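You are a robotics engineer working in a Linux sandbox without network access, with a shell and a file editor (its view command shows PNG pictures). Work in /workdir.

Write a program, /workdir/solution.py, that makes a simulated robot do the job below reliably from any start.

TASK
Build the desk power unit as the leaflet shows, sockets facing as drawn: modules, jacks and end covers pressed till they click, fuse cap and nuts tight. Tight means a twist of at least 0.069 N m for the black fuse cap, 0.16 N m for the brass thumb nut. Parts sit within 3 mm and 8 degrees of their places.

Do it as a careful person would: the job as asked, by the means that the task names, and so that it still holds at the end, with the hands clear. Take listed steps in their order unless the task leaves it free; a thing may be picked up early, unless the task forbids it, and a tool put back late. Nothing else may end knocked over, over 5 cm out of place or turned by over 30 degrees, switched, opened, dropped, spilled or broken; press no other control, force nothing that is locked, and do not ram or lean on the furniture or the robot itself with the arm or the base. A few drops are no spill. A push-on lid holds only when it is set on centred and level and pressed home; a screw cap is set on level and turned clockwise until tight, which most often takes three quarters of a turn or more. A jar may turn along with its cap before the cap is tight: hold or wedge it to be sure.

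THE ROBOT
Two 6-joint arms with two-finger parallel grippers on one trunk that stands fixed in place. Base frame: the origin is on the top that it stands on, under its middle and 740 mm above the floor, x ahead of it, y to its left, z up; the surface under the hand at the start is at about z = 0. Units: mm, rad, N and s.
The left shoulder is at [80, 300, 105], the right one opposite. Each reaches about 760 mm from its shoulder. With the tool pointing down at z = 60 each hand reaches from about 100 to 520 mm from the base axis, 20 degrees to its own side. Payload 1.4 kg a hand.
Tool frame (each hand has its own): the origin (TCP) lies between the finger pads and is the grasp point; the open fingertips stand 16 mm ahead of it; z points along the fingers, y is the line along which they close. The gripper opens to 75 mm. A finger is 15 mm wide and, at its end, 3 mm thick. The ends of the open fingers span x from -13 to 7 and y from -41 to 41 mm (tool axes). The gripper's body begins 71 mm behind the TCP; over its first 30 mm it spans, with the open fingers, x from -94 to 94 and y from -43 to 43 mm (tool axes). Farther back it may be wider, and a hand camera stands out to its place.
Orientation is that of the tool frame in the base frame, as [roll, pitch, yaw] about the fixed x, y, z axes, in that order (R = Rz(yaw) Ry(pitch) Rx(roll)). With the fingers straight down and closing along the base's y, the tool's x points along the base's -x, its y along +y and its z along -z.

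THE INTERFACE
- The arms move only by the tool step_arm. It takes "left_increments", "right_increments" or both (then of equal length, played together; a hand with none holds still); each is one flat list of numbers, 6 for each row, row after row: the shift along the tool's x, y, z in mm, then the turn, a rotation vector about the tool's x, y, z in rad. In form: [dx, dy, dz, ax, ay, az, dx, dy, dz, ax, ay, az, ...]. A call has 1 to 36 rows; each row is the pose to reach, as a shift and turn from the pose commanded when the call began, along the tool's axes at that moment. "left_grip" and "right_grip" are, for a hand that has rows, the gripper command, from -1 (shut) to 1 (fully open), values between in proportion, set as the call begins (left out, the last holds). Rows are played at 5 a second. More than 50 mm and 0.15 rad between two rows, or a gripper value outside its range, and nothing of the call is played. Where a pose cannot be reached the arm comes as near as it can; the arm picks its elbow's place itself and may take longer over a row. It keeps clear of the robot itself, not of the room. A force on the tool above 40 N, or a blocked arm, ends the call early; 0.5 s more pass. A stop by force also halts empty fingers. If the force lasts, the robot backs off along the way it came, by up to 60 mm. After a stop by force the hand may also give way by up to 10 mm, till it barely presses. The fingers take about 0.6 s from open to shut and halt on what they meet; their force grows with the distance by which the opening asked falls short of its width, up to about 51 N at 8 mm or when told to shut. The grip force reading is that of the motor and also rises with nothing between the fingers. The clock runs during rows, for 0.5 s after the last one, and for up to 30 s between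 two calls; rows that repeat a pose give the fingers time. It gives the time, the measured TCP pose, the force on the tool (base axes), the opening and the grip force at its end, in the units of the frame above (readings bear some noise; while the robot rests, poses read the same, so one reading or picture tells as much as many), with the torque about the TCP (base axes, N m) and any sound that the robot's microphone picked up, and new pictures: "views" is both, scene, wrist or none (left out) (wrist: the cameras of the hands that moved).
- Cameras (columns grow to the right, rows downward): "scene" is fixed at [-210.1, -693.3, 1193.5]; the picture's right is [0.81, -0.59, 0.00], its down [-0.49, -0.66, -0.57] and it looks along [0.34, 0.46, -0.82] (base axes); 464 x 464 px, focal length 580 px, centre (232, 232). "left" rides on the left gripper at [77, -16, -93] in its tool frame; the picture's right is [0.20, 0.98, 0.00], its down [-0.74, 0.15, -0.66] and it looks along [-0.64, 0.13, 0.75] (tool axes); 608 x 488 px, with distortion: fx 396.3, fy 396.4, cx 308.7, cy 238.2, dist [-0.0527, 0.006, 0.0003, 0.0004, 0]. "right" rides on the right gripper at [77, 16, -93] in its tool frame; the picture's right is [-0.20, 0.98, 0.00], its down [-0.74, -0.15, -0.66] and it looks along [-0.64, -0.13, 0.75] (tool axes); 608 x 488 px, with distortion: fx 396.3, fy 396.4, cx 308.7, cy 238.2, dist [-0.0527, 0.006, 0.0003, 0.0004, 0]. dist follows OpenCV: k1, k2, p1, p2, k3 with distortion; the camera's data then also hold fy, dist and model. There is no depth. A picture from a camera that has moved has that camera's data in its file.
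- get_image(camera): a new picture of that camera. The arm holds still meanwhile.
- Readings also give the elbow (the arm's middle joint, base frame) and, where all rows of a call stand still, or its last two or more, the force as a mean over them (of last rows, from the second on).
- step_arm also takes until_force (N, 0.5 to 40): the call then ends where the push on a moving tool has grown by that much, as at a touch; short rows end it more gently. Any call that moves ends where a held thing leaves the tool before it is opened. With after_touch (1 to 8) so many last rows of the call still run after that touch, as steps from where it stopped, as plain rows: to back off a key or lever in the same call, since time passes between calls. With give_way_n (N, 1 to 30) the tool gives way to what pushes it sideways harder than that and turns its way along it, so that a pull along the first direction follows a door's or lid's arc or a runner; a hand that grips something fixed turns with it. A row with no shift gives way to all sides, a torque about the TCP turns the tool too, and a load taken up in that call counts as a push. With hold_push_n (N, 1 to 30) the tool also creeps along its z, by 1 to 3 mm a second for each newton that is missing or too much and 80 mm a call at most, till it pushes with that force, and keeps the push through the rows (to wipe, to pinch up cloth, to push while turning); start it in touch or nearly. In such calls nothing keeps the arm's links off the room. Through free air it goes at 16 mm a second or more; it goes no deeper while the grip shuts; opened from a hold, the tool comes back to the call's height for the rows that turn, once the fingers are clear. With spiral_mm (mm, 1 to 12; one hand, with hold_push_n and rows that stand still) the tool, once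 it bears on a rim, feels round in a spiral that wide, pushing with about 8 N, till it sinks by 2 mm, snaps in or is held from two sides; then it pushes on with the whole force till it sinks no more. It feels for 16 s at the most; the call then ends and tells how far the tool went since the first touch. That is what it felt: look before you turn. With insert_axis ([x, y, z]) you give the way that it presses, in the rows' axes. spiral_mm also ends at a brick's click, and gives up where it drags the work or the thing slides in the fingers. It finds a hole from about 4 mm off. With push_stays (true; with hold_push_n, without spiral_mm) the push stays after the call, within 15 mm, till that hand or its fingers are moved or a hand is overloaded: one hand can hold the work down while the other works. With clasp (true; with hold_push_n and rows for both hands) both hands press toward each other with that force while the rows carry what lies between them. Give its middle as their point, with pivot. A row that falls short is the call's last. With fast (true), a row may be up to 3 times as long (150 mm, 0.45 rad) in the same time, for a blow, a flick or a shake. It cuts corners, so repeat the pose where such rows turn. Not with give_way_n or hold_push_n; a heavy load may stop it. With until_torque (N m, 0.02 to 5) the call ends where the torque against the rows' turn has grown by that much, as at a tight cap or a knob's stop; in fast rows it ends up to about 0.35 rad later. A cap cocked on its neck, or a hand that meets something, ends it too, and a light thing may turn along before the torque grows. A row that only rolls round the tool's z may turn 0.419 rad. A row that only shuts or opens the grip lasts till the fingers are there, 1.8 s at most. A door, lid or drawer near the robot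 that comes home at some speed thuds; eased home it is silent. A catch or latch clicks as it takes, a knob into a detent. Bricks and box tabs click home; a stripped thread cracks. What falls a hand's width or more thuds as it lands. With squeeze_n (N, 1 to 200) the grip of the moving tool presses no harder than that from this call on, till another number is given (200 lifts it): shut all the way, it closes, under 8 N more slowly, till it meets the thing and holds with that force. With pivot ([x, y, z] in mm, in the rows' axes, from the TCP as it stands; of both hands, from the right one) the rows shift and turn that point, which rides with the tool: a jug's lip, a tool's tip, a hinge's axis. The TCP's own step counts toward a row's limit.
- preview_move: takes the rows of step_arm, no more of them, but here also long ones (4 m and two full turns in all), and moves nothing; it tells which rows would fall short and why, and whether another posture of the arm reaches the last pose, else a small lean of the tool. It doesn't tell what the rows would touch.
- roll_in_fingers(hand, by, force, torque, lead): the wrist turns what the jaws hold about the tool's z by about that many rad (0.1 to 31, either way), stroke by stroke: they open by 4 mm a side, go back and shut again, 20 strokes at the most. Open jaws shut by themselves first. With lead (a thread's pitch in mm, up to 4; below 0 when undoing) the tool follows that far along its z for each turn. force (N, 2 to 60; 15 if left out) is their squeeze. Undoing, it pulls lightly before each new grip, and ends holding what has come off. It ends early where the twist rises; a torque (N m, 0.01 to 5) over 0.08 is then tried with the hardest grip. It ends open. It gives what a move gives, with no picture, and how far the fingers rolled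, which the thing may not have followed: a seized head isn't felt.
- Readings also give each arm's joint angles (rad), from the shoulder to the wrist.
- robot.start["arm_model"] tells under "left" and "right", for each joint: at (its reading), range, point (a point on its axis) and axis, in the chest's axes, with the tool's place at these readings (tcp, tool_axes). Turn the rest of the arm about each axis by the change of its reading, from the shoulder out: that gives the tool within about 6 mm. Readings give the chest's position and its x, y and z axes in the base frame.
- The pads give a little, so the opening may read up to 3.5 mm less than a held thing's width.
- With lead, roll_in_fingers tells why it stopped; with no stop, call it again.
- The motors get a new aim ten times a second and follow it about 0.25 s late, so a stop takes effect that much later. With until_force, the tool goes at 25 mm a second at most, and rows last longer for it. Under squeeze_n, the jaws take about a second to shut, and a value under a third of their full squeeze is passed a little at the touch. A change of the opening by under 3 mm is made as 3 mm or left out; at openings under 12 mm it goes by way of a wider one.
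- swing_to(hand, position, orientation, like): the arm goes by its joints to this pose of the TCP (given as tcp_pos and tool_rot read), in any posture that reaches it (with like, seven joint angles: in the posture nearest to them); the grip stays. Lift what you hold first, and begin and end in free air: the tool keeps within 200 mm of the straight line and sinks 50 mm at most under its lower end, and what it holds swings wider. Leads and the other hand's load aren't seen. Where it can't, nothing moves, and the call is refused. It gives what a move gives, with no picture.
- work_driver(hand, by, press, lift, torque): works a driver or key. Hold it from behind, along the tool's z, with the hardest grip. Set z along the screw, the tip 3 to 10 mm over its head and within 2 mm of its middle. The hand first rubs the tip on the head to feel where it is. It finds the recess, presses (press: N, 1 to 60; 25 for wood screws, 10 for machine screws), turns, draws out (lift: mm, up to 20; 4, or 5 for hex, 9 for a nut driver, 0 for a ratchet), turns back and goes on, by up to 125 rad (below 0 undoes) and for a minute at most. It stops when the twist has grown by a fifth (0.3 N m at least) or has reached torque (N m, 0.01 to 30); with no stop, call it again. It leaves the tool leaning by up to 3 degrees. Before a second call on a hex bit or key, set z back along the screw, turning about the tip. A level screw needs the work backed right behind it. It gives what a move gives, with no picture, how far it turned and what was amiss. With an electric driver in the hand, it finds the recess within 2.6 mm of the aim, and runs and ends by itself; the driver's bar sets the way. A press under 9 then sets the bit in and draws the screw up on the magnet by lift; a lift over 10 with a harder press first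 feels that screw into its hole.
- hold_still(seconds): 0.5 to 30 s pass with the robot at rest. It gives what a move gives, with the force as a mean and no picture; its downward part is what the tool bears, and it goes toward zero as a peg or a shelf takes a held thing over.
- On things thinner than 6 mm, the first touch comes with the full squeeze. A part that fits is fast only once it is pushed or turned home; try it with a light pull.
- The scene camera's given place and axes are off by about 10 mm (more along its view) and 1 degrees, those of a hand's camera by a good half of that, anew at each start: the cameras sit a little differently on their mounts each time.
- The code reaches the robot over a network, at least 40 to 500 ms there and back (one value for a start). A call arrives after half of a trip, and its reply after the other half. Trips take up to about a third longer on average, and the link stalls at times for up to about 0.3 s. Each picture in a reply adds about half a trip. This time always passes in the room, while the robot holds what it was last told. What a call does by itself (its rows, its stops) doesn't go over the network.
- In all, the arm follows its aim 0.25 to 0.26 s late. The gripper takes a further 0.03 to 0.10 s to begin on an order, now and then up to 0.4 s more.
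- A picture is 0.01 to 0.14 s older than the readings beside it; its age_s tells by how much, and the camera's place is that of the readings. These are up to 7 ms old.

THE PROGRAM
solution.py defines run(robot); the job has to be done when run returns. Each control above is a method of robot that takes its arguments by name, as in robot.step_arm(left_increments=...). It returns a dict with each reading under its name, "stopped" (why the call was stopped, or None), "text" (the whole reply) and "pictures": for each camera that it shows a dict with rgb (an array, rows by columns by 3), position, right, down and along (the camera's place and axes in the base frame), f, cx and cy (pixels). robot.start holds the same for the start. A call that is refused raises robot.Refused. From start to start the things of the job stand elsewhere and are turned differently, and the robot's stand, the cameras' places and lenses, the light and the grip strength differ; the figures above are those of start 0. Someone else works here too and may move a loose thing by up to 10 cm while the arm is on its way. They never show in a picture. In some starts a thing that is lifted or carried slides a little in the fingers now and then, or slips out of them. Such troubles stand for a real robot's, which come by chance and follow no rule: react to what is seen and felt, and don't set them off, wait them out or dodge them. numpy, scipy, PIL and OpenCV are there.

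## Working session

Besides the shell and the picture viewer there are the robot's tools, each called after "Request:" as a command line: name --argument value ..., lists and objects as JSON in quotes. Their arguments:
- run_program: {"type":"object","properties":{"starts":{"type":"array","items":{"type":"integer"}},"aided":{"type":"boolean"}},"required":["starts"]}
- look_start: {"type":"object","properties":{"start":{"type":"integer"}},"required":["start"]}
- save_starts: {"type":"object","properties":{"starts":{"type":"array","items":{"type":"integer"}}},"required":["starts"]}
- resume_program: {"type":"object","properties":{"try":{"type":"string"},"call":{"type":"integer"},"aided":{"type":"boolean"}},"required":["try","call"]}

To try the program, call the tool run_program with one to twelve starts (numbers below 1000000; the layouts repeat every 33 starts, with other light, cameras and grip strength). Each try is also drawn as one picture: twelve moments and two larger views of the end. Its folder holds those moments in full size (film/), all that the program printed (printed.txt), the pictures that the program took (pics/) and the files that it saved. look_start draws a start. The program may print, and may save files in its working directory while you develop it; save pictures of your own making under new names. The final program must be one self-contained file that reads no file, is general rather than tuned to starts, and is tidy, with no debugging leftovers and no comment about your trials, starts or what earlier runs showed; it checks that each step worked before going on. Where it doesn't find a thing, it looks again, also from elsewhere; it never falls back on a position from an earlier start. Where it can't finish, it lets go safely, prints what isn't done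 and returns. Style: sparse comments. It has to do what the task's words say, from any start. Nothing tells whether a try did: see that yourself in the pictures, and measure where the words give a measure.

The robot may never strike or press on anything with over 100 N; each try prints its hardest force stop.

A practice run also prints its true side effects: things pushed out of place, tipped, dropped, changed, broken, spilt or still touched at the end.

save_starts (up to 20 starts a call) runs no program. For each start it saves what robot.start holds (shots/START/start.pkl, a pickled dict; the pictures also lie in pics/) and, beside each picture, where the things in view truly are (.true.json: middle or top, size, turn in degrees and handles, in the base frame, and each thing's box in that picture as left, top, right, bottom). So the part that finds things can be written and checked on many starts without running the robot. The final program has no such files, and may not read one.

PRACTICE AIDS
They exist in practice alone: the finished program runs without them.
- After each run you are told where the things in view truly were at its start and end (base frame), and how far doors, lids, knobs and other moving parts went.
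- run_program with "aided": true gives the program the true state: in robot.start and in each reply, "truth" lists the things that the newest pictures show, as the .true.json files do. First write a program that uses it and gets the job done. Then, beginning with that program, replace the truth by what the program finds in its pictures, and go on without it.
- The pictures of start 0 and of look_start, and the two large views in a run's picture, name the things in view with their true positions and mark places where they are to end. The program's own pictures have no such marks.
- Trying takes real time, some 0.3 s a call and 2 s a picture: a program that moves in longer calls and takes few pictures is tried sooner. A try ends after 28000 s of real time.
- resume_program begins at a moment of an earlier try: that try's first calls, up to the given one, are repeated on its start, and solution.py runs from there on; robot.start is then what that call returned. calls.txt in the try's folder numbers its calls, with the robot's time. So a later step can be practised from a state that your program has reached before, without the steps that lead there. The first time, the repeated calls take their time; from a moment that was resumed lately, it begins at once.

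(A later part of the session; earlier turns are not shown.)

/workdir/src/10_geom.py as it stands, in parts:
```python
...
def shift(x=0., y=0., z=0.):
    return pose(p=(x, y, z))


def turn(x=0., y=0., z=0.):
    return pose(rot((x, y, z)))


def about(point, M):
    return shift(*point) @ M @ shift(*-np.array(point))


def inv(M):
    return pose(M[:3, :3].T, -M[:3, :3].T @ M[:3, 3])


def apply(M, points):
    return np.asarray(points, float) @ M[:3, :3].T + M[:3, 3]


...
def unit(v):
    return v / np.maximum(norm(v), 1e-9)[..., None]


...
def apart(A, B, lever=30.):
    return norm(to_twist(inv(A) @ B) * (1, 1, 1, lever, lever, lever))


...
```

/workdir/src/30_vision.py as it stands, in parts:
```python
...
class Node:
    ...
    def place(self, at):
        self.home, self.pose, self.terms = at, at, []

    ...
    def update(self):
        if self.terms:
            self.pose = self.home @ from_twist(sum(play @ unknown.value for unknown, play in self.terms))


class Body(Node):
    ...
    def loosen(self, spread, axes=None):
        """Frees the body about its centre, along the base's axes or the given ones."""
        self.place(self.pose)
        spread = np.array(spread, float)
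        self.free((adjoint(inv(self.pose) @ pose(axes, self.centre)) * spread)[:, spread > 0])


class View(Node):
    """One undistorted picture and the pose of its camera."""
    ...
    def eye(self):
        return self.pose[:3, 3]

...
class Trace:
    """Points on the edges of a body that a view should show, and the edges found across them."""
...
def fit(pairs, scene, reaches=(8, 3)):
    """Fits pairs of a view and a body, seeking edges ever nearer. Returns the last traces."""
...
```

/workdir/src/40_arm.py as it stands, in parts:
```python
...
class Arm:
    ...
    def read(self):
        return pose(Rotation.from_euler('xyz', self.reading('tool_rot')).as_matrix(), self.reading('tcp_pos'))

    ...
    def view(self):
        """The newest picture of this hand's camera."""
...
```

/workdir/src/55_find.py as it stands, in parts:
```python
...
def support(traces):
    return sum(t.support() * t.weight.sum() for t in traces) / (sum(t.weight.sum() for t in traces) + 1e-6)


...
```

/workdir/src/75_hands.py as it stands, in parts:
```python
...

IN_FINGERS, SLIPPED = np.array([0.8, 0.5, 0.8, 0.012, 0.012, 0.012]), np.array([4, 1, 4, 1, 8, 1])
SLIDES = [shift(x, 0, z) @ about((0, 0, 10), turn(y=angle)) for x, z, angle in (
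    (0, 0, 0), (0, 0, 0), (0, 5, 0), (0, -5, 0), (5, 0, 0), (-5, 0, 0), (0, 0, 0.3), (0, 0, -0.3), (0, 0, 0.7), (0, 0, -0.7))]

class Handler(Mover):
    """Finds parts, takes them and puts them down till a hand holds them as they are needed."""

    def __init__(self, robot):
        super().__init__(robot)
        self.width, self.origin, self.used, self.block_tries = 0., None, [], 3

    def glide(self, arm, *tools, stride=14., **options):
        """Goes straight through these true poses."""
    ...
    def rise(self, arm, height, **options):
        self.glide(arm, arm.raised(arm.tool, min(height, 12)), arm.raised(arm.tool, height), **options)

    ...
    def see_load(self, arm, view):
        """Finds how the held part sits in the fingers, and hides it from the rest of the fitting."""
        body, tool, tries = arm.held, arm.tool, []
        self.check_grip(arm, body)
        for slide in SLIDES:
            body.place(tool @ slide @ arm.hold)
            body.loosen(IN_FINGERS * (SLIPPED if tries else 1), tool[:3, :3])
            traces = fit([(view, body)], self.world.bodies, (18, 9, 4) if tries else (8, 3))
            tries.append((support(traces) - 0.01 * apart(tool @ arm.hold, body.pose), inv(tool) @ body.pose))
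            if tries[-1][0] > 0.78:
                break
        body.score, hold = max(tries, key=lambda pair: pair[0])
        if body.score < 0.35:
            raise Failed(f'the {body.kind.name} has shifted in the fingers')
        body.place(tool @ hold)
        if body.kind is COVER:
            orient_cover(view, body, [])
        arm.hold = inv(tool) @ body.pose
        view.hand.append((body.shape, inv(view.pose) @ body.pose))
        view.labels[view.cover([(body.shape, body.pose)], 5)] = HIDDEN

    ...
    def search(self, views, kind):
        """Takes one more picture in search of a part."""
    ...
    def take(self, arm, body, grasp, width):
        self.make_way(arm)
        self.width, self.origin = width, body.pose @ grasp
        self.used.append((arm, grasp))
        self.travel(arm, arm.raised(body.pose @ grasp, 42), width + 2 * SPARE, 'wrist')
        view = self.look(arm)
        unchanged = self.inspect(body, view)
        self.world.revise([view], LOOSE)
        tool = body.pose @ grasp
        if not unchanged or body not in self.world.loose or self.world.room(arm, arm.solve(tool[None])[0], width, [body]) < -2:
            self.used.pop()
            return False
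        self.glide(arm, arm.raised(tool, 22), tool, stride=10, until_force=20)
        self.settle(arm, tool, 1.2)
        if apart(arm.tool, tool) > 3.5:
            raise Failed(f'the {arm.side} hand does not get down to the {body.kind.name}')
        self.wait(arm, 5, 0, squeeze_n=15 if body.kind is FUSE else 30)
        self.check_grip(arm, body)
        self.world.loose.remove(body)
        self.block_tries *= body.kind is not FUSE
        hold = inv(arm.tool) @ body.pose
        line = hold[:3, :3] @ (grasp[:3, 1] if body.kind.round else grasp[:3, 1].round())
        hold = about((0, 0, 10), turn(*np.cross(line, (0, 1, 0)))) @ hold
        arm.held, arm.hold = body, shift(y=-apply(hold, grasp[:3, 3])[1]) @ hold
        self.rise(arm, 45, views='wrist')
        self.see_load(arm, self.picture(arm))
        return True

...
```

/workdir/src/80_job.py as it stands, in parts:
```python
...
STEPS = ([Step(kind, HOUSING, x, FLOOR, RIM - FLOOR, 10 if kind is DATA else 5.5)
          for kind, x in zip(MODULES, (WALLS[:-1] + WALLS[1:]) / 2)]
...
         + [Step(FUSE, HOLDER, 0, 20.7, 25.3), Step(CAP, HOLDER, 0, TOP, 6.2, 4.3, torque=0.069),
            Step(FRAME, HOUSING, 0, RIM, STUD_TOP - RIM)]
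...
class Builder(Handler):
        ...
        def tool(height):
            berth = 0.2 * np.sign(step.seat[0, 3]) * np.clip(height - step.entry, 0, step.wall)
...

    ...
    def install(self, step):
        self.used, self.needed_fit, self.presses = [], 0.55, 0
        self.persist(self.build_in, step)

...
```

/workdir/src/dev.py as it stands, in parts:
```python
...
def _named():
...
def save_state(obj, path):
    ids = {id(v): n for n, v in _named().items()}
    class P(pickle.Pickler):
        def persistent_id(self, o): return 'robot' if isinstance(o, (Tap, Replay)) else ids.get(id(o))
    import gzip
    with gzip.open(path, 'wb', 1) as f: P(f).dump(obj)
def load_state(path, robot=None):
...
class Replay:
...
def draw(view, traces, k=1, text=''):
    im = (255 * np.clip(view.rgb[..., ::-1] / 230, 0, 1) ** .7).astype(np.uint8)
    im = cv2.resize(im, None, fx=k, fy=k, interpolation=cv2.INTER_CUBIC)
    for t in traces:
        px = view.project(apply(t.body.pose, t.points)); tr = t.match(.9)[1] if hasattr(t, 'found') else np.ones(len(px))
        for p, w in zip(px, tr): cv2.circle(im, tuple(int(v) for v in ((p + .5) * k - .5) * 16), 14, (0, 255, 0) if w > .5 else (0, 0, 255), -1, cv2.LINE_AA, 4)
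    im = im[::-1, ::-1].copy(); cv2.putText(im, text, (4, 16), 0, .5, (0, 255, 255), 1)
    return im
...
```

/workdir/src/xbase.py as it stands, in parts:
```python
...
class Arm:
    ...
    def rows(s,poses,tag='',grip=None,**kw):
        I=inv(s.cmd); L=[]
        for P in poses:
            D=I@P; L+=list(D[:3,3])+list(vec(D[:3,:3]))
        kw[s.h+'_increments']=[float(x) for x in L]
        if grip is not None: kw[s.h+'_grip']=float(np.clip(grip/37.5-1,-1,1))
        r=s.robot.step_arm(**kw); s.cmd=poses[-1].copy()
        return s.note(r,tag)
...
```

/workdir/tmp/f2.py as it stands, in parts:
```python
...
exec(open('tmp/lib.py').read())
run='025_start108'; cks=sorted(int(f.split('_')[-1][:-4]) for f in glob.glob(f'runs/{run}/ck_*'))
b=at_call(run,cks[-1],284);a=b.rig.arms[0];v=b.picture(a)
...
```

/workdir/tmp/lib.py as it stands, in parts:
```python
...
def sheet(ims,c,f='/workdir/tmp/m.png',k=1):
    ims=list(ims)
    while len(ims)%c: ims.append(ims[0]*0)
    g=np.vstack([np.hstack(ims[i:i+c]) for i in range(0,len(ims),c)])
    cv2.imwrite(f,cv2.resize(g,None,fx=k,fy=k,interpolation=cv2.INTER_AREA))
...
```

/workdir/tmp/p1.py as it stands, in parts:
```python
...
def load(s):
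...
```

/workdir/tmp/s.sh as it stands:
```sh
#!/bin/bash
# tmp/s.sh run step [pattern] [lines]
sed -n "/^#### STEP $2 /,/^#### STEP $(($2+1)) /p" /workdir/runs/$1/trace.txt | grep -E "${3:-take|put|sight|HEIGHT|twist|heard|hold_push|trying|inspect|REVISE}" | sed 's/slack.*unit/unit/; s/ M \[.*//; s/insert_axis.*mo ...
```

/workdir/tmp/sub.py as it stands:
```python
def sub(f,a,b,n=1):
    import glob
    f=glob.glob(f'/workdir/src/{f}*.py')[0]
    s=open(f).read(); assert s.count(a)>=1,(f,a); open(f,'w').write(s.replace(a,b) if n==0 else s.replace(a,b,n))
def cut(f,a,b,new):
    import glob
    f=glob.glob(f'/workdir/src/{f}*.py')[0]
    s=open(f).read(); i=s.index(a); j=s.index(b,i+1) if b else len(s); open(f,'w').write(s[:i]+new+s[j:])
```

View /workdir/tmp/m.png

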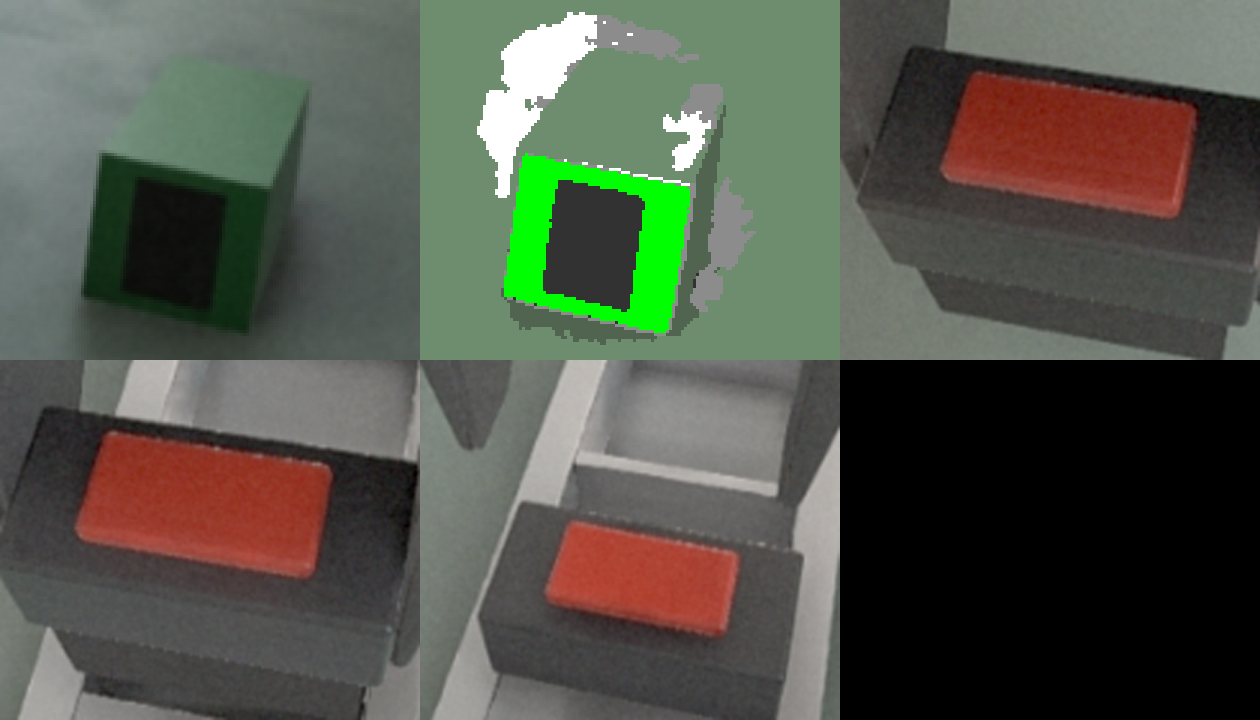

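```bash
cd /workdir && cat > tmp/cap.py <<'EOF'
import os; os.environ['QUIET']='1'
exec(open('tmp/lib.py').read())
import io
OUT=[];f0=Handler.see_load
def hook(self,arm,view):
    OUT.append(dict(run=run,n=self.rig.robot.n,side=arm.side,kind=arm.held.kind,hold=arm.hold,tool=arm.tool,first=sys._getframe(1).f_code.co_name=='take',width=self.width,vpose=view.pose,hand=list(view.hand),scene=[(x.kind,x.pose) for x in self.world.bodies],pic=self.rig.robot.L[self.rig.robot.n][3]['pictures'][arm.side]))
    try: f0(self,arm,view)
    finally: OUT[-1].update(after=arm.hold,score=arm.held.score)
Handler.see_load=hook
for spec in sys.argv[2:]:
    run,steps=spec.split(':');cks=sorted(int(f.split('_')[-1][:-4]) for f in glob.glob(f'runs/{run}/ck_*'));R=Replay('runs/'+run)
    for i in eval('['+steps+']'):
        b=load_state(f'runs/{run}/ck_{cks[i]}.pkl',R);R.n=cks[i];R.last=cks[i+1] if i+1<len(cks) else cks[i]+40;b.rig.robot=R
        try:
            with contextlib.redirect_stdout(io.StringIO()): b.install(STEPS[i])
        except Replay.End: pass
        print(run,i,R.n,R.last,flush=True)
        if R.n!=R.last: print('  diverged')
save_state(OUT,f'tmp/loads_{sys.argv[1]}.pkl')
EOF
sed -i '/for x, st in zip(b.world.built\[1:\], STEPS)/d' src/dev.py
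(python3 tmp/cap.py a 025_start108:0,1,2,6,7,8,9 025_start101:0,5,10,13,14,15,16,18 > tmp/o1.txt 2>&1 &  python3 tmp/cap.py b 025_start104:0,1,2,3,6,8,9,13 025_start116:0,1,7,11,17,19 025_start127:0,6 025_start132:0,8 > tmp/o2.txt 2>&1; wait); cat tmp/o1.txt tmp/o2.txt | tr '\n' ';' | sed 's/025_start//g'
```

```text
108 0 86 86;108 1 104 104;108 2 119 119;108 6 205 205;108 7 224 224;108 8 251 251;108 9 274 274;101 0 75 75;101 5 162 162;101 10 315 315;101 13 393 393;101 14 441 441;101 15 454 454;101 16 560 560;101 18 668 668;104 0 41 41;104 1 58 58;104 2 81 81;104 3 97 97;104 6 165 165;104 8 212 212;104 9 256 256;104 13 398 398;116 0 51 51;116 1 69 69;116 7 191 191;116 11 379 379;116 17 689 689;116 19 769 769;127 0 63 63;127 6 192 192;132 0 50 50;132 8 236 236;
```

```bash
cd /workdir && cat > tmp/e1.py <<'EOF'
from sub import *
cut('75',"IN_FINGERS, SLIPPED","class Handler",'''IN_FINGERS, SLIPPED = np.array([0.8, 0.4, 0.8, 0.008, 0.012, 0.008]), np.array([4, 1, 4, 1, 8, 1])


def slides(way, angle):
    """Moves of a part between the fingers: along them, across them and about their pads."""
    steps = np.r_[np.zeros((1, 3)), np.eye(3), -np.eye(3)] * (way, way, angle)
    return [shift(x, 0, z) @ about((0, 0, 10), turn(y=swing)) for x, z, swing in steps]


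def squared(kind, hold):
    """The hold as the fingers force it to be: the part midway between them and flat against them."""
    line = hold[:3, :3] @ unit(hold[1, :3] * (1, 1, 0) if kind.round else hold[1, :3].round())
    hold = about((0, 0, 10), turn(*np.cross(line, (0, 1, 0)))) @ hold
    return shift(y=-apply(hold, kind.shape.centre)[1]) @ hold


''')
cut('75',"        for slide in SLIDES:","        body.score, hold = max(",'''        for starts, spread, reaches, enough in (([np.eye(4)], IN_FINGERS, (4, 3), 0.93),
                                                (slides(1.5, 0.06), IN_FINGERS, (6, 3), 0.8),
                                                (slides(5, 0.3) + slides(10, 0.7), IN_FINGERS * SLIPPED, (18, 9, 4), 0)):
            for slide in starts:
                body.place(tool @ slide @ squared(body.kind, arm.hold))
                body.loosen(spread, tool[:3, :3])
                traces = fit([(view, body)], self.world.bodies, reaches)
                tries.append((support(traces) - 0.01 * apart(tool @ arm.hold, body.pose), inv(tool) @ body.pose))
            if max(score for score, _ in tries) > enough:
                break
''')
cut('75',"        hold = inv(arm.tool) @ body.pose\n        line","        self.rise(arm, 45, views='wrist')","        arm.held, arm.hold = body, squared(body.kind, inv(arm.tool) @ body.pose)\n")
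EOF
cd tmp && python3 e1.py && cd .. && cat > tmp/bl.py <<'EOF'
import os; os.environ['QUIET']='1'
exec(open('tmp/lib.py').read())
import gzip,types
d=_named()
class U(pickle.Unpickler):
    def persistent_load(self,n): return d[n]
L=U(gzip.open(f'tmp/loads_{sys.argv[1]}.pkl')).load();rows=[];ims=[];show=[int(x) for x in sys.argv[2:]]
def flush():
    if rows:
        r=np.array(rows);print(tag,len(r),'old min/mean',r[:,0].min().round(2),r[:,0].mean().round(2),'new',r[:,1].min().round(2),r[:,1].mean().round(2),'jump old',r[1:,2].max(initial=0).round(1),'new',r[1:,3].max(initial=0).round(1),'diff',r[:,4].max().round(1));rows.clear()
t0=time.time()
for e in L:
    if e['first']: flush();hold=e['hold'];tag=(e['run'][-3:],e['n'],e['kind'].name[:8]);body=Body(e['kind'],np.eye(4));body.certainty=400
    v=View(dict(e['pic'],rgb=cv2.imdecode(e['pic']['rgb'],1)),e['vpose']);v.hand=list(e['hand']);v.labels=np.ones(v.rgb.shape[:2],np.uint8)
    arm=types.SimpleNamespace(held=body,hold=hold,tool=e['tool']);me=types.SimpleNamespace(check_grip=lambda *a:0,world=types.SimpleNamespace(bodies=[Body(*x) for x in e['scene']]))
    try: Handler.see_load(me,arm,v)
    except Failed: pass
    lev=0 if body.kind.round else 30
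    rows.append((e['score'],body.score,apart(e['hold'],e['after'],lev),apart(hold,arm.hold,lev),apart(e['after'],arm.hold,lev)));hold=arm.hold
    if e['n'] in show:
        v.hand=e['hand'];body.place(e['tool']@hold);t=Trace(v,body,[]);t.search(3);ims.append(draw(v,[t],2,str(tag)+str(e['n']))[300:760,330:850])
flush();print(time.time()-t0,len(L))
if ims: sheet(ims,3,k=.8)
EOF
(python3 tmp/bl.py a > tmp/o1.txt 2>&1 & python3 tmp/bl.py b > tmp/o2.txt 2>&1; wait); cat tmp/o1.txt tmp/o2.txt | tr -d "(),'" | sed 's/old min.mean//' | awk '$NF>0.7 || $(NF-9)<0.85 || NF<5'; tmp/s.sh 025_start101 18 'take|put|sight|REVISE|trying|load|wait|heard' 24
```

```text
108 39 switch m 15  0.6 0.74 new 0.73 0.81 jump old 7.9 new 6.5 diff 17.4
108 108 white so 4  0.83 0.86 new 0.85 0.87 jump old 1.3 new 1.1 diff 1.1
108 189 charger  7  0.79 0.83 new 0.79 0.85 jump old 3.3 new 0.8 diff 3.5
108 238 number m 4  0.83 0.86 new 0.83 0.88 jump old 1.0 new 2.5 diff 3.4
108 255 blue jac 2  0.92 0.93 new 0.93 0.94 jump old 2.6 new 2.8 diff 0.8
101 60 switch m 6  0.76 0.82 new 0.76 0.83 jump old 3.8 new 3.7 diff 1.3
101 300 green ja 6  0.78 0.89 new 0.79 0.9 jump old 1.5 new 1.0 diff 1.1
101 377 fuse 2  0.88 0.91 new 0.89 0.91 jump old 0.2 new 0.2 diff 1.0
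101 386 fuse 4  0.83 0.88 new 0.85 0.89 jump old 0.6 new 1.3 diff 0.8
28.40862727165222 112
104 30 switch m 5  0.78 0.84 new 0.82 0.86 jump old 2.9 new 2.9 diff 1.3
104 69 white so 4  0.82 0.84 new 0.84 0.85 jump old 0.8 new 0.8 diff 0.9
104 198 number m 6  0.83 0.86 new 0.84 0.87 jump old 0.6 new 1.6 diff 3.0
104 232 blue jac 2  0.85 0.88 new 0.94 0.96 jump old 0.1 new 0.2 diff 3.6
104 387 fuse 5  0.84 0.9 new 0.84 0.91 jump old 0.5 new 0.7 diff 1.6
116 756 end cove 4  0.96 0.98 new 0.96 0.97 jump old 0.1 new 0.8 diff 0.9
127 40 switch m 2  0.78 0.84 new 0.89 0.9 jump old 0.8 new 0.6 diff 1.0
127 170 charger  2  0.79 0.8 new 0.78 0.8 jump old 0.8 new 1.9 diff 1.2
132 203 number m 2  0.63 0.68 new 0.81 0.83 jump old 0.2 new 0.4 diff 11.7
17.32304859161377 119
 take end cover at [476. 471. 9.] up -0.0 left tilt -45 w 58 cost 2.1 via [[260.0, 440.0]]
 630 REVISE -fuse cap[503. 552. 10.]
 633 wait (5, 0) {'squeeze_n': 30} moved [1. 0.4 1. ] gap 57.6 29.8 F [-0.6, 0.0, 0.1]
 634 load gap -0.2 sup 0.97 moved [-0.21 0.37 -1.81 0.5 0.57 0.44]
 put [260. 440. 0.] up 1.0 tipped 8 tilt 37
trying again: the end cover has shifted in the fingers
trying again: stopped in row 1 (left hand): the held thing left the tool; the commanded pose is now the measured one
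 639 wait () {'views': 'wrist'} moved [0. 0. 0.] gap 0.0 46.0 F [0.2, 0.8, -1.6]
 take end cover at [470. 364. 19.] up 1.0 left tilt 7 w 58 cost 0.5 via []
 647 wait (5, 0) {'squeeze_n': 30} moved [ 0.5 -0. -0.5] gap 57.8 30.6 F [-2.5, 0.0, 0.2]
 648 load gap 0.0 sup 0.86 moved [-1.78 0.49 -1.39 -0.12 -0.65 -0.02]
 put [320. 480. 0.] up 1.0 tipped 0 tilt 8
 649 load gap 0.0 sup 0.93 moved [ 0.01 0.03 -0.05 -0.01 -0.03 0.01]
 649 REVISE +end cover[274. 415. 9.]
 take end cover at [318. 479. 19.] up 1.0 left tilt 0 w 58 cost 0.5 via []
 655 wait (5, 0) {'squeeze_n': 30} moved [ 0. -0.3 -0.4] gap 57.6 30.6 F [-0.4, -0.3, 0.4]
 656 load gap -0.2 sup 0.96 moved [ 0.38 0.45 -0.21 0.08 -0.89 -0.05]
 657 load gap -0.2 sup 0.98 moved [ 0.07 0.03 -0.1 0.08 -0.11 0.06]
 657 sight [-3.8 0.5 55. ] tilt [ 0.1 -0.3]
 658 load gap -0.2 sup 0.98 moved [-0.14 -0.03 0.08 0.08 -0.22 0.04]
 658 sight [-1.8 0.7 18.1] tilt [0. 0.1]
 659 load gap -0.2 sup 0.97 moved [ 0.11 -0.13 -0.11 0.08 0.02 0.06]
 659 sight [-0.9 1. 18.2] tilt [-0.1 -0. ]
 662 load gap -0.2 sup 0.99 moved [-0.02 -0. 0.03 -0.01 0.05 -0. ]
```

```bash
cd /workdir && ls && wc -l src/* && cat mk && cat src/75_hands.py
```

```text
bak
mk
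pics
runs
shots
solution.py
src
start0
tmp
   159 src/10_geom.py
    82 src/20_shapes.py
    91 src/25_parts.py
   249 src/30_vision.py
   123 src/35_colour.py
   200 src/40_arm.py
    61 src/50_calib.py
   170 src/55_find.py
   163 src/60_world.py
   171 src/65_moves.py
   190 src/70_route.py
   239 src/75_hands.py
   249 src/80_job.py
    12 src/90_run.py
   181 src/dev.py
    45 src/x1.py
    14 src/x2.py
    10 src/x3.py
    15 src/x4.py
    74 src/x5.py
    68 src/x6.py
     7 src/x7.py
     5 src/x8.py
    28 src/x9.py
    84 src/xbase.py
    28 src/xbase2.py
  2718 total
#!/bin/bash
cd /workdir; if [ -z "$1" ]; then cat src/[0-9]*.py > solution.py; else cat src/[0-9]*.py src/dev.py src/$1.py > solution.py; fi; python -m py_compile solution.py; rm -rf __pycache__
# ---------------------------------------------------------------- taking and putting down

IN_FINGERS, SLIPPED = np.array([0.8, 0.4, 0.8, 0.008, 0.012, 0.008]), np.array([4, 1, 4, 1, 8, 1])


def slides(way, angle):
    """Moves of a part between the fingers: along them, across them and about their pads."""
    steps = np.r_[np.zeros((1, 3)), np.eye(3), -np.eye(3)] * (way, way, angle)
    return [shift(x, 0, z) @ about((0, 0, 10), turn(y=swing)) for x, z, swing in steps]


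def squared(kind, hold):
    """The hold as the fingers force it to be: the part midway between them and flat against them."""
    line = hold[:3, :3] @ unit(hold[1, :3] * (1, 1, 0) if kind.round else hold[1, :3].round())
    hold = about((0, 0, 10), turn(*np.cross(line, (0, 1, 0)))) @ hold
    return shift(y=-apply(hold, kind.shape.centre)[1]) @ hold


class Handler(Mover):
    """Finds parts, takes them and puts them down till a hand holds them as they are needed."""

    def __init__(self, robot):
        super().__init__(robot)
        self.width, self.origin, self.used, self.block_tries = 0., None, [], 3

    def glide(self, arm, *tools, stride=14., **options):
        """Goes straight through these true poses."""
        way = [arm.aim(between(a, b, share)) for a, b in itertools.pairwise((arm.tool, *tools)) for share in (0.5, 1)]
        rows = paced([arm.command] + way, stride)
        self.play(arm, rows + rows[-1:], **options)

    def settle(self, arm, tool, within):
        for _ in range(3):
            if within < apart(arm.tool, tool, arm.held.shape.radius if arm.held else 30) < 7:
                arm.trim()
                self.glide(arm, tool)

    def rise(self, arm, height, **options):
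        self.glide(arm, arm.raised(arm.tool, min(height, 12)), arm.raised(arm.tool, height), **options)

    def make_way(self, arm):
        for other in self.rig.arms:
            if other is not arm:
                self.park(other)

    def look(self, arm):
        view = self.picture(arm)
        if arm.held:
            self.see_load(arm, view)
        self.world.locate(view)
        return view

    def check_grip(self, arm, body):
        if not max(self.width - 6.5, 2) < arm.gap < self.width + 3.5:
            raise Failed(f'the {body.kind.name} is not in the fingers as it should be')

    def see_load(self, arm, view):
        """Finds how the held part sits in the fingers, and hides it from the rest of the fitting."""
        body, tool, tries = arm.held, arm.tool, []
        self.check_grip(arm, body)
        for starts, spread, reaches, enough in (([np.eye(4)], IN_FINGERS, (4, 3), 0.93),
                                                (slides(1.5, 0.06), IN_FINGERS, (6, 3), 0.8),
                                                (slides(5, 0.3) + slides(10, 0.7), IN_FINGERS * SLIPPED, (18, 9, 4), 0)):
            for slide in starts:
                body.place(tool @ slide @ squared(body.kind, arm.hold))
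                body.loosen(spread, tool[:3, :3])
                traces = fit([(view, body)], self.world.bodies, reaches)
                tries.append((support(traces) - 0.01 * apart(tool @ arm.hold, body.pose), inv(tool) @ body.pose))
            if max(score for score, _ in tries) > enough:
                break
        body.score, hold = max(tries, key=lambda pair: pair[0])
        if body.score < 0.35:
            raise Failed(f'the {body.kind.name} has shifted in the fingers')
        body.place(tool @ hold)
        if body.kind is COVER:
            orient_cover(view, body, [])
        arm.hold = inv(tool) @ body.pose
        view.hand.append((body.shape, inv(view.pose) @ body.pose))
        view.labels[view.cover([(body.shape, body.pose)], 5)] = HIDDEN

    def inspect(self, body, view):
        """Takes a close look at a lying part. Returns whether it is what and where it was believed to be."""
        def belief(score, guess):
            if guess is body:
                return score + (0.25 if body.kind is COVER else 0.04)
            return score - surplus(guess, world.bodies)

        world, before, centre = self.world, body.pose, body.centre
        world.loose.remove(body)
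        scene, guesses = near(world.bodies, centre, 150), [body]
        if body.kind in LOOSE:
            guesses += [Body(body.kind, about(centre, spin) @ before) for spin in spins(4)[1:]]
            guesses += [guess for blob in blobs(view, unexplained(view, scene))
                        if blob.alone > 0.7 and norm(blob.spot - centre) < 30 for guess in likely(blob, LOOSE)]
        score, best = max(compare(guesses, [view], scene, (12, 6, 3)), key=lambda pair: belief(*pair), default=(0, None))
        if best:
            best.merit, best.score = 1., score
            world.loose.append(best)
            if best.kind is COVER:
                orient_cover(view, best, scene)
        else:
            world.doubt(centre)
        return best is body and apart(before, body.pose) < 8

    def search(self, views, kind):
        """Takes one more picture in search of a part."""
        world = self.world
        if len(views) > 22:
            raise Failed(f'the {kind.name} is nowhere to be seen')
        if len(views) % 10 == 0:
            world.seen = np.minimum(world.seen, 0)
        views.append(self.scout(world.interest(), self.rig.arms))
        world.locate(views[-1])
        world.note(views[-1])

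    def find_group(self, group):
        """Searches for a long thing and what is joined to it, till it has been seen from end to end."""
        views, kind = [], group[0].kind
        while True:
            self.search(views, kind)
            rough = find_long(kind, views, self.world.bodies)
            if rough:
                ends = apply(rough.pose, np.outer(BOTH, (kind.shape.high[0] + 25, 0, 0)))
                unseen = [end for end in ends if not any(view.label_at(view.project(end)) for view in views)]
                for end in unseen:
                    self.world.doubt(end)
                if len(views) > (7 if unseen else 2) and fit_group(group, rough.pose, views, self.world.bodies) > 0.4:
                    return group

    def find(self, kind):
        world, views = self.world, []
        if kind is FUSE and self.block_tries and not world.lying(FUSE):
            self.block_tries -= 1
            fuse = Body(FUSE, self.find(BLOCK).pose @ shift(z=5.2))
            world.loose.append(fuse)
        if kind is FRAME and not world.lying(FRAME):
            world.loose += self.find_group([Body(FRAME, np.eye(4))])
        while not world.lying(kind):
            self.search(views, kind)
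            world.revise(views, LOOSE + [FUSE] * (kind is FUSE))
        return max(world.lying(kind), key=lambda body: (body.merit == 1, body.score))

    def take(self, arm, body, grasp, width):
        self.make_way(arm)
        self.width, self.origin = width, body.pose @ grasp
        self.used.append((arm, grasp))
        self.travel(arm, arm.raised(body.pose @ grasp, 42), width + 2 * SPARE, 'wrist')
        view = self.look(arm)
        unchanged = self.inspect(body, view)
        self.world.revise([view], LOOSE)
        tool = body.pose @ grasp
        if not unchanged or body not in self.world.loose or self.world.room(arm, arm.solve(tool[None])[0], width, [body]) < -2:
            self.used.pop()
            return False
        self.glide(arm, arm.raised(tool, 22), tool, stride=10, until_force=20)
        self.settle(arm, tool, 1.2)
        if apart(arm.tool, tool) > 3.5:
            raise Failed(f'the {arm.side} hand does not get down to the {body.kind.name}')
        self.wait(arm, 5, 0, squeeze_n=15 if body.kind is FUSE else 30)
        self.check_grip(arm, body)
        self.world.loose.remove(body)
        self.block_tries *= body.kind is not FUSE
        arm.held, arm.hold = body, squared(body.kind, inv(arm.tool) @ body.pose)
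        self.rise(arm, 45, views='wrist')
        self.see_load(arm, self.picture(arm))
        return True

    def let_go(self, arm):
        body, arm.held = arm.held, None
        body.place(arm.tool @ arm.hold)
        self.play(arm, [arm.read] * 2, self.width + 2 * SPARE)
        return body

    def put(self, arm, tipped, place):
        """Sets the held part down, unless it has slid in the fingers or the place has been taken."""
        planned = tipped @ inv(arm.hold)
        self.travel(arm, arm.raised(planned, 40), views='wrist')
        self.world.revise([self.look(arm)], LOOSE)
        tool = tipped @ inv(arm.hold)
        if apart(planned, tool) > 6 or self.world.room(arm, arm.solve(tool[None])[0], self.width) < -1:
            return
        self.glide(arm, arm.raised(tool, 12), shift(z=0.3) @ tool, stride=8)
        body = self.let_go(arm)
        body.place(shift(*(body.centre - apply(place, body.shape.centre))[:2]) @ place)
        self.world.loose.append(body)
        self.rise(arm, 45)

    def fetch(self, kind, goals, lean):
        """Returns the arm that holds the part ready for one of the goals, and the number of that goal."""
        for _ in range(12):
            arm = next((arm for arm in self.rig.arms if arm.held), None)
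            route = Route(self.world, self.rig.arms, arm.held if arm else self.find(kind), goals, lean)
            if not arm:
                arm, grasp, width = route.first_grasp(self.used)
                if not self.take(arm, route.body, grasp, width):
                    continue
            goal, stop = route.next_place(arm, self.width)
            if not stop:
                return arm, goal
            self.put(arm, *stop)
        raise Failed(f'the {kind.name} could not be taken as it is needed')

    def unload(self, arm):
        """Takes what the hand holds back to where it lay, and sets it down by feel."""
        self.travel(arm, arm.raised(self.origin, 35))
        self.rig.step({arm: paced([arm.command, arm.aim(self.origin)], 4)}, until_force=12)
        self.world.doubt(self.let_go(arm).centre)
        self.rise(arm, 45)

    def recover(self, keep):
        """Lifts the hands clear after a mishap. With `keep`, a part that is still seen in the fingers stays there."""
        for arm in self.rig.arms:
            if arm.held and arm.gap < 2:
                self.world.doubt(arm.tool[:3, 3])
                arm.held = None
            low = self.lowest(arm, arm.joints[None])[0]
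            if low < CRUISE - 5:
                self.play(arm, [arm.read] * 2, None if arm.held else arm.gap + 8)
                self.rise(arm, CRUISE - low)
                arm.command = arm.read
            if arm.held and keep:
                with contextlib.suppress(Failed):
                    self.see_load(arm, self.picture(arm))
                    continue
            if arm.held:
                self.unload(arm)

    def persist(self, action, *arguments, tries=12):
        for attempt in range(tries):
            try:
                if attempt:
                    self.recover(keep=attempt % 3 > 0)
                return action(*arguments)
            except Failed as trouble:
                if attempt == tries - 1:
                    raise
                print('trying again:', trouble)
```

```bash
cd /workdir && cat src/80_job.py src/90_run.py
```

```text
# ---------------------------------------------------------------- the job

class Step:
    """A part's seat on its host, the heights over it at which the part enters and catches, and how it is made fast."""

    def __init__(self, kind, host, x, z, entry, catch=0., torque=0.):
        self.kind, self.host, self.seat, self.entry, self.catch, self.torque = kind, host, shift(x, 0, z), entry, catch, torque
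        self.lean = (8 if torque else 20) * DEG
        self.inside = max(entry - 8, catch)
        self.proud = entry + 5 if torque else entry - 0.5 if catch else 5
        self.wall = (RIM + FASCIA - TONGUE_TOP) * (kind is COVER)


STEPS = ([Step(kind, HOUSING, x, FLOOR, RIM - FLOOR, 10 if kind is DATA else 5.5)
          for kind, x in zip(MODULES, (WALLS[:-1] + WALLS[1:]) / 2)]
         + [Step(kind, DATA, x, TOP - 20, 20, 6) for kind, x in zip(JACKS, PORTS.values())]
         + [Step(FUSE, HOLDER, 0, 20.7, 25.3), Step(CAP, HOLDER, 0, TOP, 6.2, 4.3, torque=0.069),
            Step(FRAME, HOUSING, 0, RIM, STUD_TOP - RIM)]
         + [Step(NUT, HOUSING, s * STUD_X, RIM + FASCIA, 8.3, 5.5, torque=0.16) for s in BOTH]
         + [Step(COVER, HOUSING, s * TONGUE_X, FLOOR, TONGUE_TOP - FLOOR, 6) for s in BOTH])
TAPS = [(0, 0), (0, 0), *circle(0.8, 0, n=6)[:, :2]]
CLOCKWISE = np.array([turn(z=-angle) for angle in np.arange(0, 720, 4) * DEG])


class Builder(Handler):
    """Guides the parts into their places and makes them fast."""

    def __init__(self, robot):
        super().__init__(robot)
        self.lost, self.needed_fit, self.presses = False, 0., 0

    def host(self, step):
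        return next(body for body in self.world.built if body.kind is step.host)

    def seat(self, step, height=0.):
        return self.host(step).pose @ step.seat @ shift(z=height)

    def find_housing(self):
        """Looks for the housing afresh, with all that is built into it."""
        world, unit = self.world, self.world.built
        for body, x in itertools.product(unit[:1], (-170, 0, 170)):
            world.doubt(apply(body.pose, (x, 0, 0)))
        world.built = []
        try:
            unit = self.find_group(unit or [Body(HOUSING, np.eye(4))])
        finally:
            world.built = unit
        self.lost = False

    def check_housing(self):
        self.lost = self.world.unit_fit < self.needed_fit
        if self.lost:
            self.needed_fit *= 0.8
            raise Failed('the housing is not where it was')

    def sight(self, arm, step):
        """Looks at the held part and its host. Returns where the part is, as seen from its seat."""
        view, host = self.look(arm), self.host(step)
        self.check_housing()
        if host.kind is not HOUSING:
            host.loosen((0.3, 0.3, 0, 0, 0, 0.005))
            fit([(view, host)], self.world.bodies, (3,))
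            host.place(host.pose)
        return (inv(self.seat(step)) @ arm.tool @ arm.hold)[:3, 3]

    def wobble(self, arm, step, twins):
        """Turns a cap or nut to and fro on the rim and circles it meanwhile, so that it drops onto the thread."""
        tools = self.seat(step, step.entry - 2) @ twins @ inv(arm.hold)
        rows = [arm.aim(shift(radius * np.cos(k), radius * np.sin(k)) @ tools[min(2 * abs((k + 8) % 16 - 8), len(tools) - 1)])
                for k, radius in enumerate(np.interp(range(33), (0, 25, 32), (0.5, 2.5, 0)))]
        self.play(arm, paced([arm.command] + rows))

    def guide(self, arm, step, twins):
        """Lines the held part up and lowers it, from slightly different places till it is seen to enter."""
        def tool(height):
            berth = 0.2 * np.sign(step.seat[0, 3]) * np.clip(height - step.entry, 0, step.wall)
            return self.seat(step, height) @ shift(tap[0] + berth, tap[1]) @ twins[0] @ inv(arm.hold)

        def enters():
            self.glide(arm, tool(depth), stride=2, views='wrist')
            spot = self.sight(arm, step)
            return spot[2] < step.entry - 0.35 * (step.entry - depth) and norm(spot[:2]) < 3

        tap, depth = TAPS[0], max(step.entry - 5, step.catch - 1)
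        self.travel(arm, arm.raised(tool(step.entry + step.wall), 16), views='wrist')
        self.sight(arm, step)
        for tap in TAPS:
            for _ in range(3):
                if strain(arm, tool(step.inside)[None], self.width) >= NEVER or tool(0)[2, 2] > -np.cos(2.5 * step.lean):
                    raise Failed(f'the {step.kind.name} hangs askew')
                self.glide(arm, tool(step.entry + 3), stride=6, views='wrist')
                self.sight(arm, step)
                if apart(arm.tool, tool(step.entry + 3), step.kind.shape.radius) < 1.5:
                    break
                arm.trim()
            self.glide(arm, tool(step.entry + 1.5))
            self.settle(arm, tool(step.entry + 1.5), 0.5 + step.kind.shape.radius / 200)
            if enters():
                break
            if step.torque:
                self.wobble(arm, step, twins)
                if enters():
                    break
            self.glide(arm, tool(step.entry + 9))
        else:
            raise Failed(f'the {step.kind.name} does not go in')
        if not step.torque:
            heights = np.arange(step.catch, step.inside + 1)
            room = self.world.room(arm, arm.solve(np.array([tool(h) for h in heights]))[0], self.width, [arm.held])
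            self.glide(arm, tool(heights[np.argmax(np.minimum(room, 1.5))]), stride=3)

    def height(self, arm, step):
        """How far the newest part stands above its seat, by sight. If it has left its place, it counts as loose again."""
        world, view, body = self.world, self.picture(arm), self.world.built.pop()
        view.hand.append((body.shape, inv(view.pose) @ body.pose))
        world.locate(view)
        view.hand.pop()
        world.built.append(body)
        self.check_housing()
        tries, seat = [], self.seated(body, step)
        for z in np.arange(0, step.entry + 3, 3):
            body.place(shift(z=z) @ seat)
            body.loosen((0.4, 0.4, 3, 0.02, 0.02, 0.02))
            tries.append((support(fit([(view, body)], world.bodies, (6, 3))), body.pose))
        body.score, at = max(tries, key=lambda pair: pair[0])
        height = apply(at - seat, body.shape.centre)[2]
        body.place(shift(z=height) @ seat)
        if not self.rig.clicks and (body.score < 0.45 or height > step.proud):
            world.loose.append(world.built.pop())
            raise Failed(f'the {step.kind.name} is not in its place')
        return height

    def seated(self, body, step):
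        return min(self.seat(step) @ step.kind.twins, key=lambda at: apart(at, body.pose))

    def set_in(self, step):
        """Brings a part into its place and lets go of it."""
        twins = step.kind.twins[::1 + step.kind.round]
        arm, goal = self.fetch(step.kind, self.seat(step, step.inside) @ twins, step.lean)
        twins = self.arc(arm, step, step.catch, inv(arm.hold), arm.held) if step.torque else twins[goal:]
        self.rig.clicks = 0
        self.guide(arm, step, twins)
        if step.torque:
            self.twist(arm, self.seat(step, step.catch - 0.5) @ twins @ inv(arm.hold), 0.1)
        self.world.built.append(self.let_go(arm))
        self.rise(arm, 25, views='wrist')
        self.height(arm, step)

    def press(self, step, body):
        """Pushes a part home with the fingertips."""
        gap, top = 10 if body.kind in JACKS else 37, min(body.shape.high[2], TOP)
        tips = np.array([spin @ pose(DOWN, top * UP) @ turn(y=lean) @ shift(-1, 0, -TIP)
                         for spin in spins(2) for lean in np.arange(-30, 21, 5) * DEG])
        costs = np.array([strain(arm, body.pose @ tips, gap, self.world, self.world.built) + arm.parked
                          for arm in self.rig.arms]) + 30 * (1 + tips[:, 2, 2])
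        side, best = np.unravel_index(np.argmin(costs), costs.shape)
        arm, tip = self.rig.arms[side], tips[best]
        if apart(arm.tool, body.pose @ tip, 60) > 50:
            self.make_way(arm)
            self.travel(arm, shift(z=15) @ body.pose @ tip, gap, 'wrist')
            self.height(arm, step)
        self.glide(arm, shift(z=10) @ body.pose @ tip, shift(z=2) @ body.pose @ tip, stride=6, gap=gap)
        axis = -arm.tool[2, :3]
        for _ in range(3):
            self.wait(arm, 12, hold_push_n=30, insert_axis=axis.tolist())
            if self.rig.clicks:
                break
        arm.command = arm.command @ shift(*axis * ((inv(arm.command) @ arm.read)[:3, 3] @ axis + 14))
        self.glide(arm, shift(z=16) @ body.pose @ tip, views='wrist')
        arm.command = arm.command @ shift(*axis * ((inv(arm.command) @ arm.read)[:3, 3] @ axis))
        self.presses += 1
        if self.height(arm, step) > (3 if self.rig.clicks else 0.7) or not self.rig.clicks and self.presses < 3:
            raise Failed(f'the {step.kind.name} has not clicked home')

    def arc(self, arm, step, height, grasp, body):
        """The longest run of clockwise turns through which this arm can take the part."""
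        tools = self.seat(step, height) @ CLOCKWISE @ grasp
        good = strain(arm, tools, self.width + 2 * SPARE, self.world, [body]) < 3
        good[1:] &= np.abs(np.diff(arm.solve(tools)[0][:, 5])) < 0.3
        runs = ndimage.label(good)[0]
        if not runs.any():
            raise Failed(f'the {arm.side} hand cannot turn the {step.kind.name}')
        return CLOCKWISE[runs == np.argmax(np.bincount(runs)[1:]) + 1][:62]

    def twist(self, arm, tools, torque):
        """Turns what the fingers hold through these poses. Returns whether it met that torque.

        The wrist springs back at such a stop, so it then goes a little further and stays wound up.
        """
        rows = [arm.aim(shift(z=-1) @ tool) for tool in tools[nearest(tools, arm.tool):]]
        stopped = self.rig.step({arm: paced([arm.command] + rows[:max(len(rows) - 4, 1)])[:36]}, until_torque=torque)
        if stopped and 'torque' not in stopped:
            raise Failed(stopped)
        if stopped:
            here = nearest(rows, arm.read)
            self.play(arm, paced([arm.command] + rows[here:here + 5]))
        return bool(stopped)

    def screw(self, step, body):
        """Turns a cap or nut down stroke by stroke, till it holds against half as much again as is asked."""
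        grasp, arcs = pose(DOWN, (body.shape.high[2] - 8.5 + TIP) * UP) @ shift(1), {}
        for arm in self.rig.arms:
            with contextlib.suppress(Failed):
                arcs[arm] = len(self.arc(arm, step, 0, grasp, body)) - 10 * arm.parked
        arm = max(arcs, key=arcs.get, default=arm)
        height, squeeze, snug = (body.pose - self.seat(step))[2, 3], 12 + 150 * step.torque, False
        self.make_way(arm)
        start = self.seat(step, height) @ self.arc(arm, step, height, grasp, body)[0] @ grasp
        self.travel(arm, shift(z=14) @ start, self.width + 2 * SPARE, 'wrist')
        for _ in range(30):
            height = np.clip(self.height(arm, step), 0, step.entry)
            tools = self.seat(step, height) @ self.arc(arm, step, height, grasp, body)[:14 if snug else None] @ grasp
            self.glide(arm, tools[0], stride=8)
            self.wait(arm, 4, 0, squeeze_n=squeeze)
            self.check_grip(arm, body)
            tight = self.twist(arm, tools, 1.5 * step.torque if snug else 0.1)
            self.wait(arm, 3, self.width + 2 * SPARE)
            arm.trim()
            if tight and snug and height < 1.5:
                return self.rise(arm, 30)
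            squeeze, snug = squeeze + 6 * (snug and not tight), tight
            rows = paced([arm.command] + [arm.aim(shift(z=5) @ tool) for tool in tools[nearest(tools, arm.tool)::-1]])
            self.play(arm, rows + rows[-1:], views='wrist')
        raise Failed(f'the {step.kind.name} does not get tight')

    def build_in(self, step):
        """Does whatever is still missing of a step."""
        world = self.world
        if (self.lost or not world.built) and not any(arm.held for arm in self.rig.arms):
            self.find_housing()
        if len(world.built) < STEPS.index(step) + 2:
            self.set_in(step)
        body = world.built[-1]
        if step.catch:
            (self.screw if step.torque else self.press)(step, body)
        body.place(self.seated(body, step))

    def install(self, step):
        self.used, self.needed_fit, self.presses = [], 0.55, 0
        self.persist(self.build_in, step)

    def withdraw(self):
        with contextlib.suppress(Failed):
            self.recover(keep=False)
        for arm in self.rig.arms:
            with contextlib.suppress(Failed):
                self.park(arm)


def run(robot):
    builder, to_do = Builder(robot), list(STEPS)
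    try:
        builder.survey()
        while to_do:
            builder.install(to_do[0])
            to_do.pop(0)
    except Failed as trouble:
        print('giving up:', trouble)
    finally:
        builder.withdraw()
        print('not done: ' + ', '.join(step.kind.name for step in to_do) if to_do else 'the unit is built')
```

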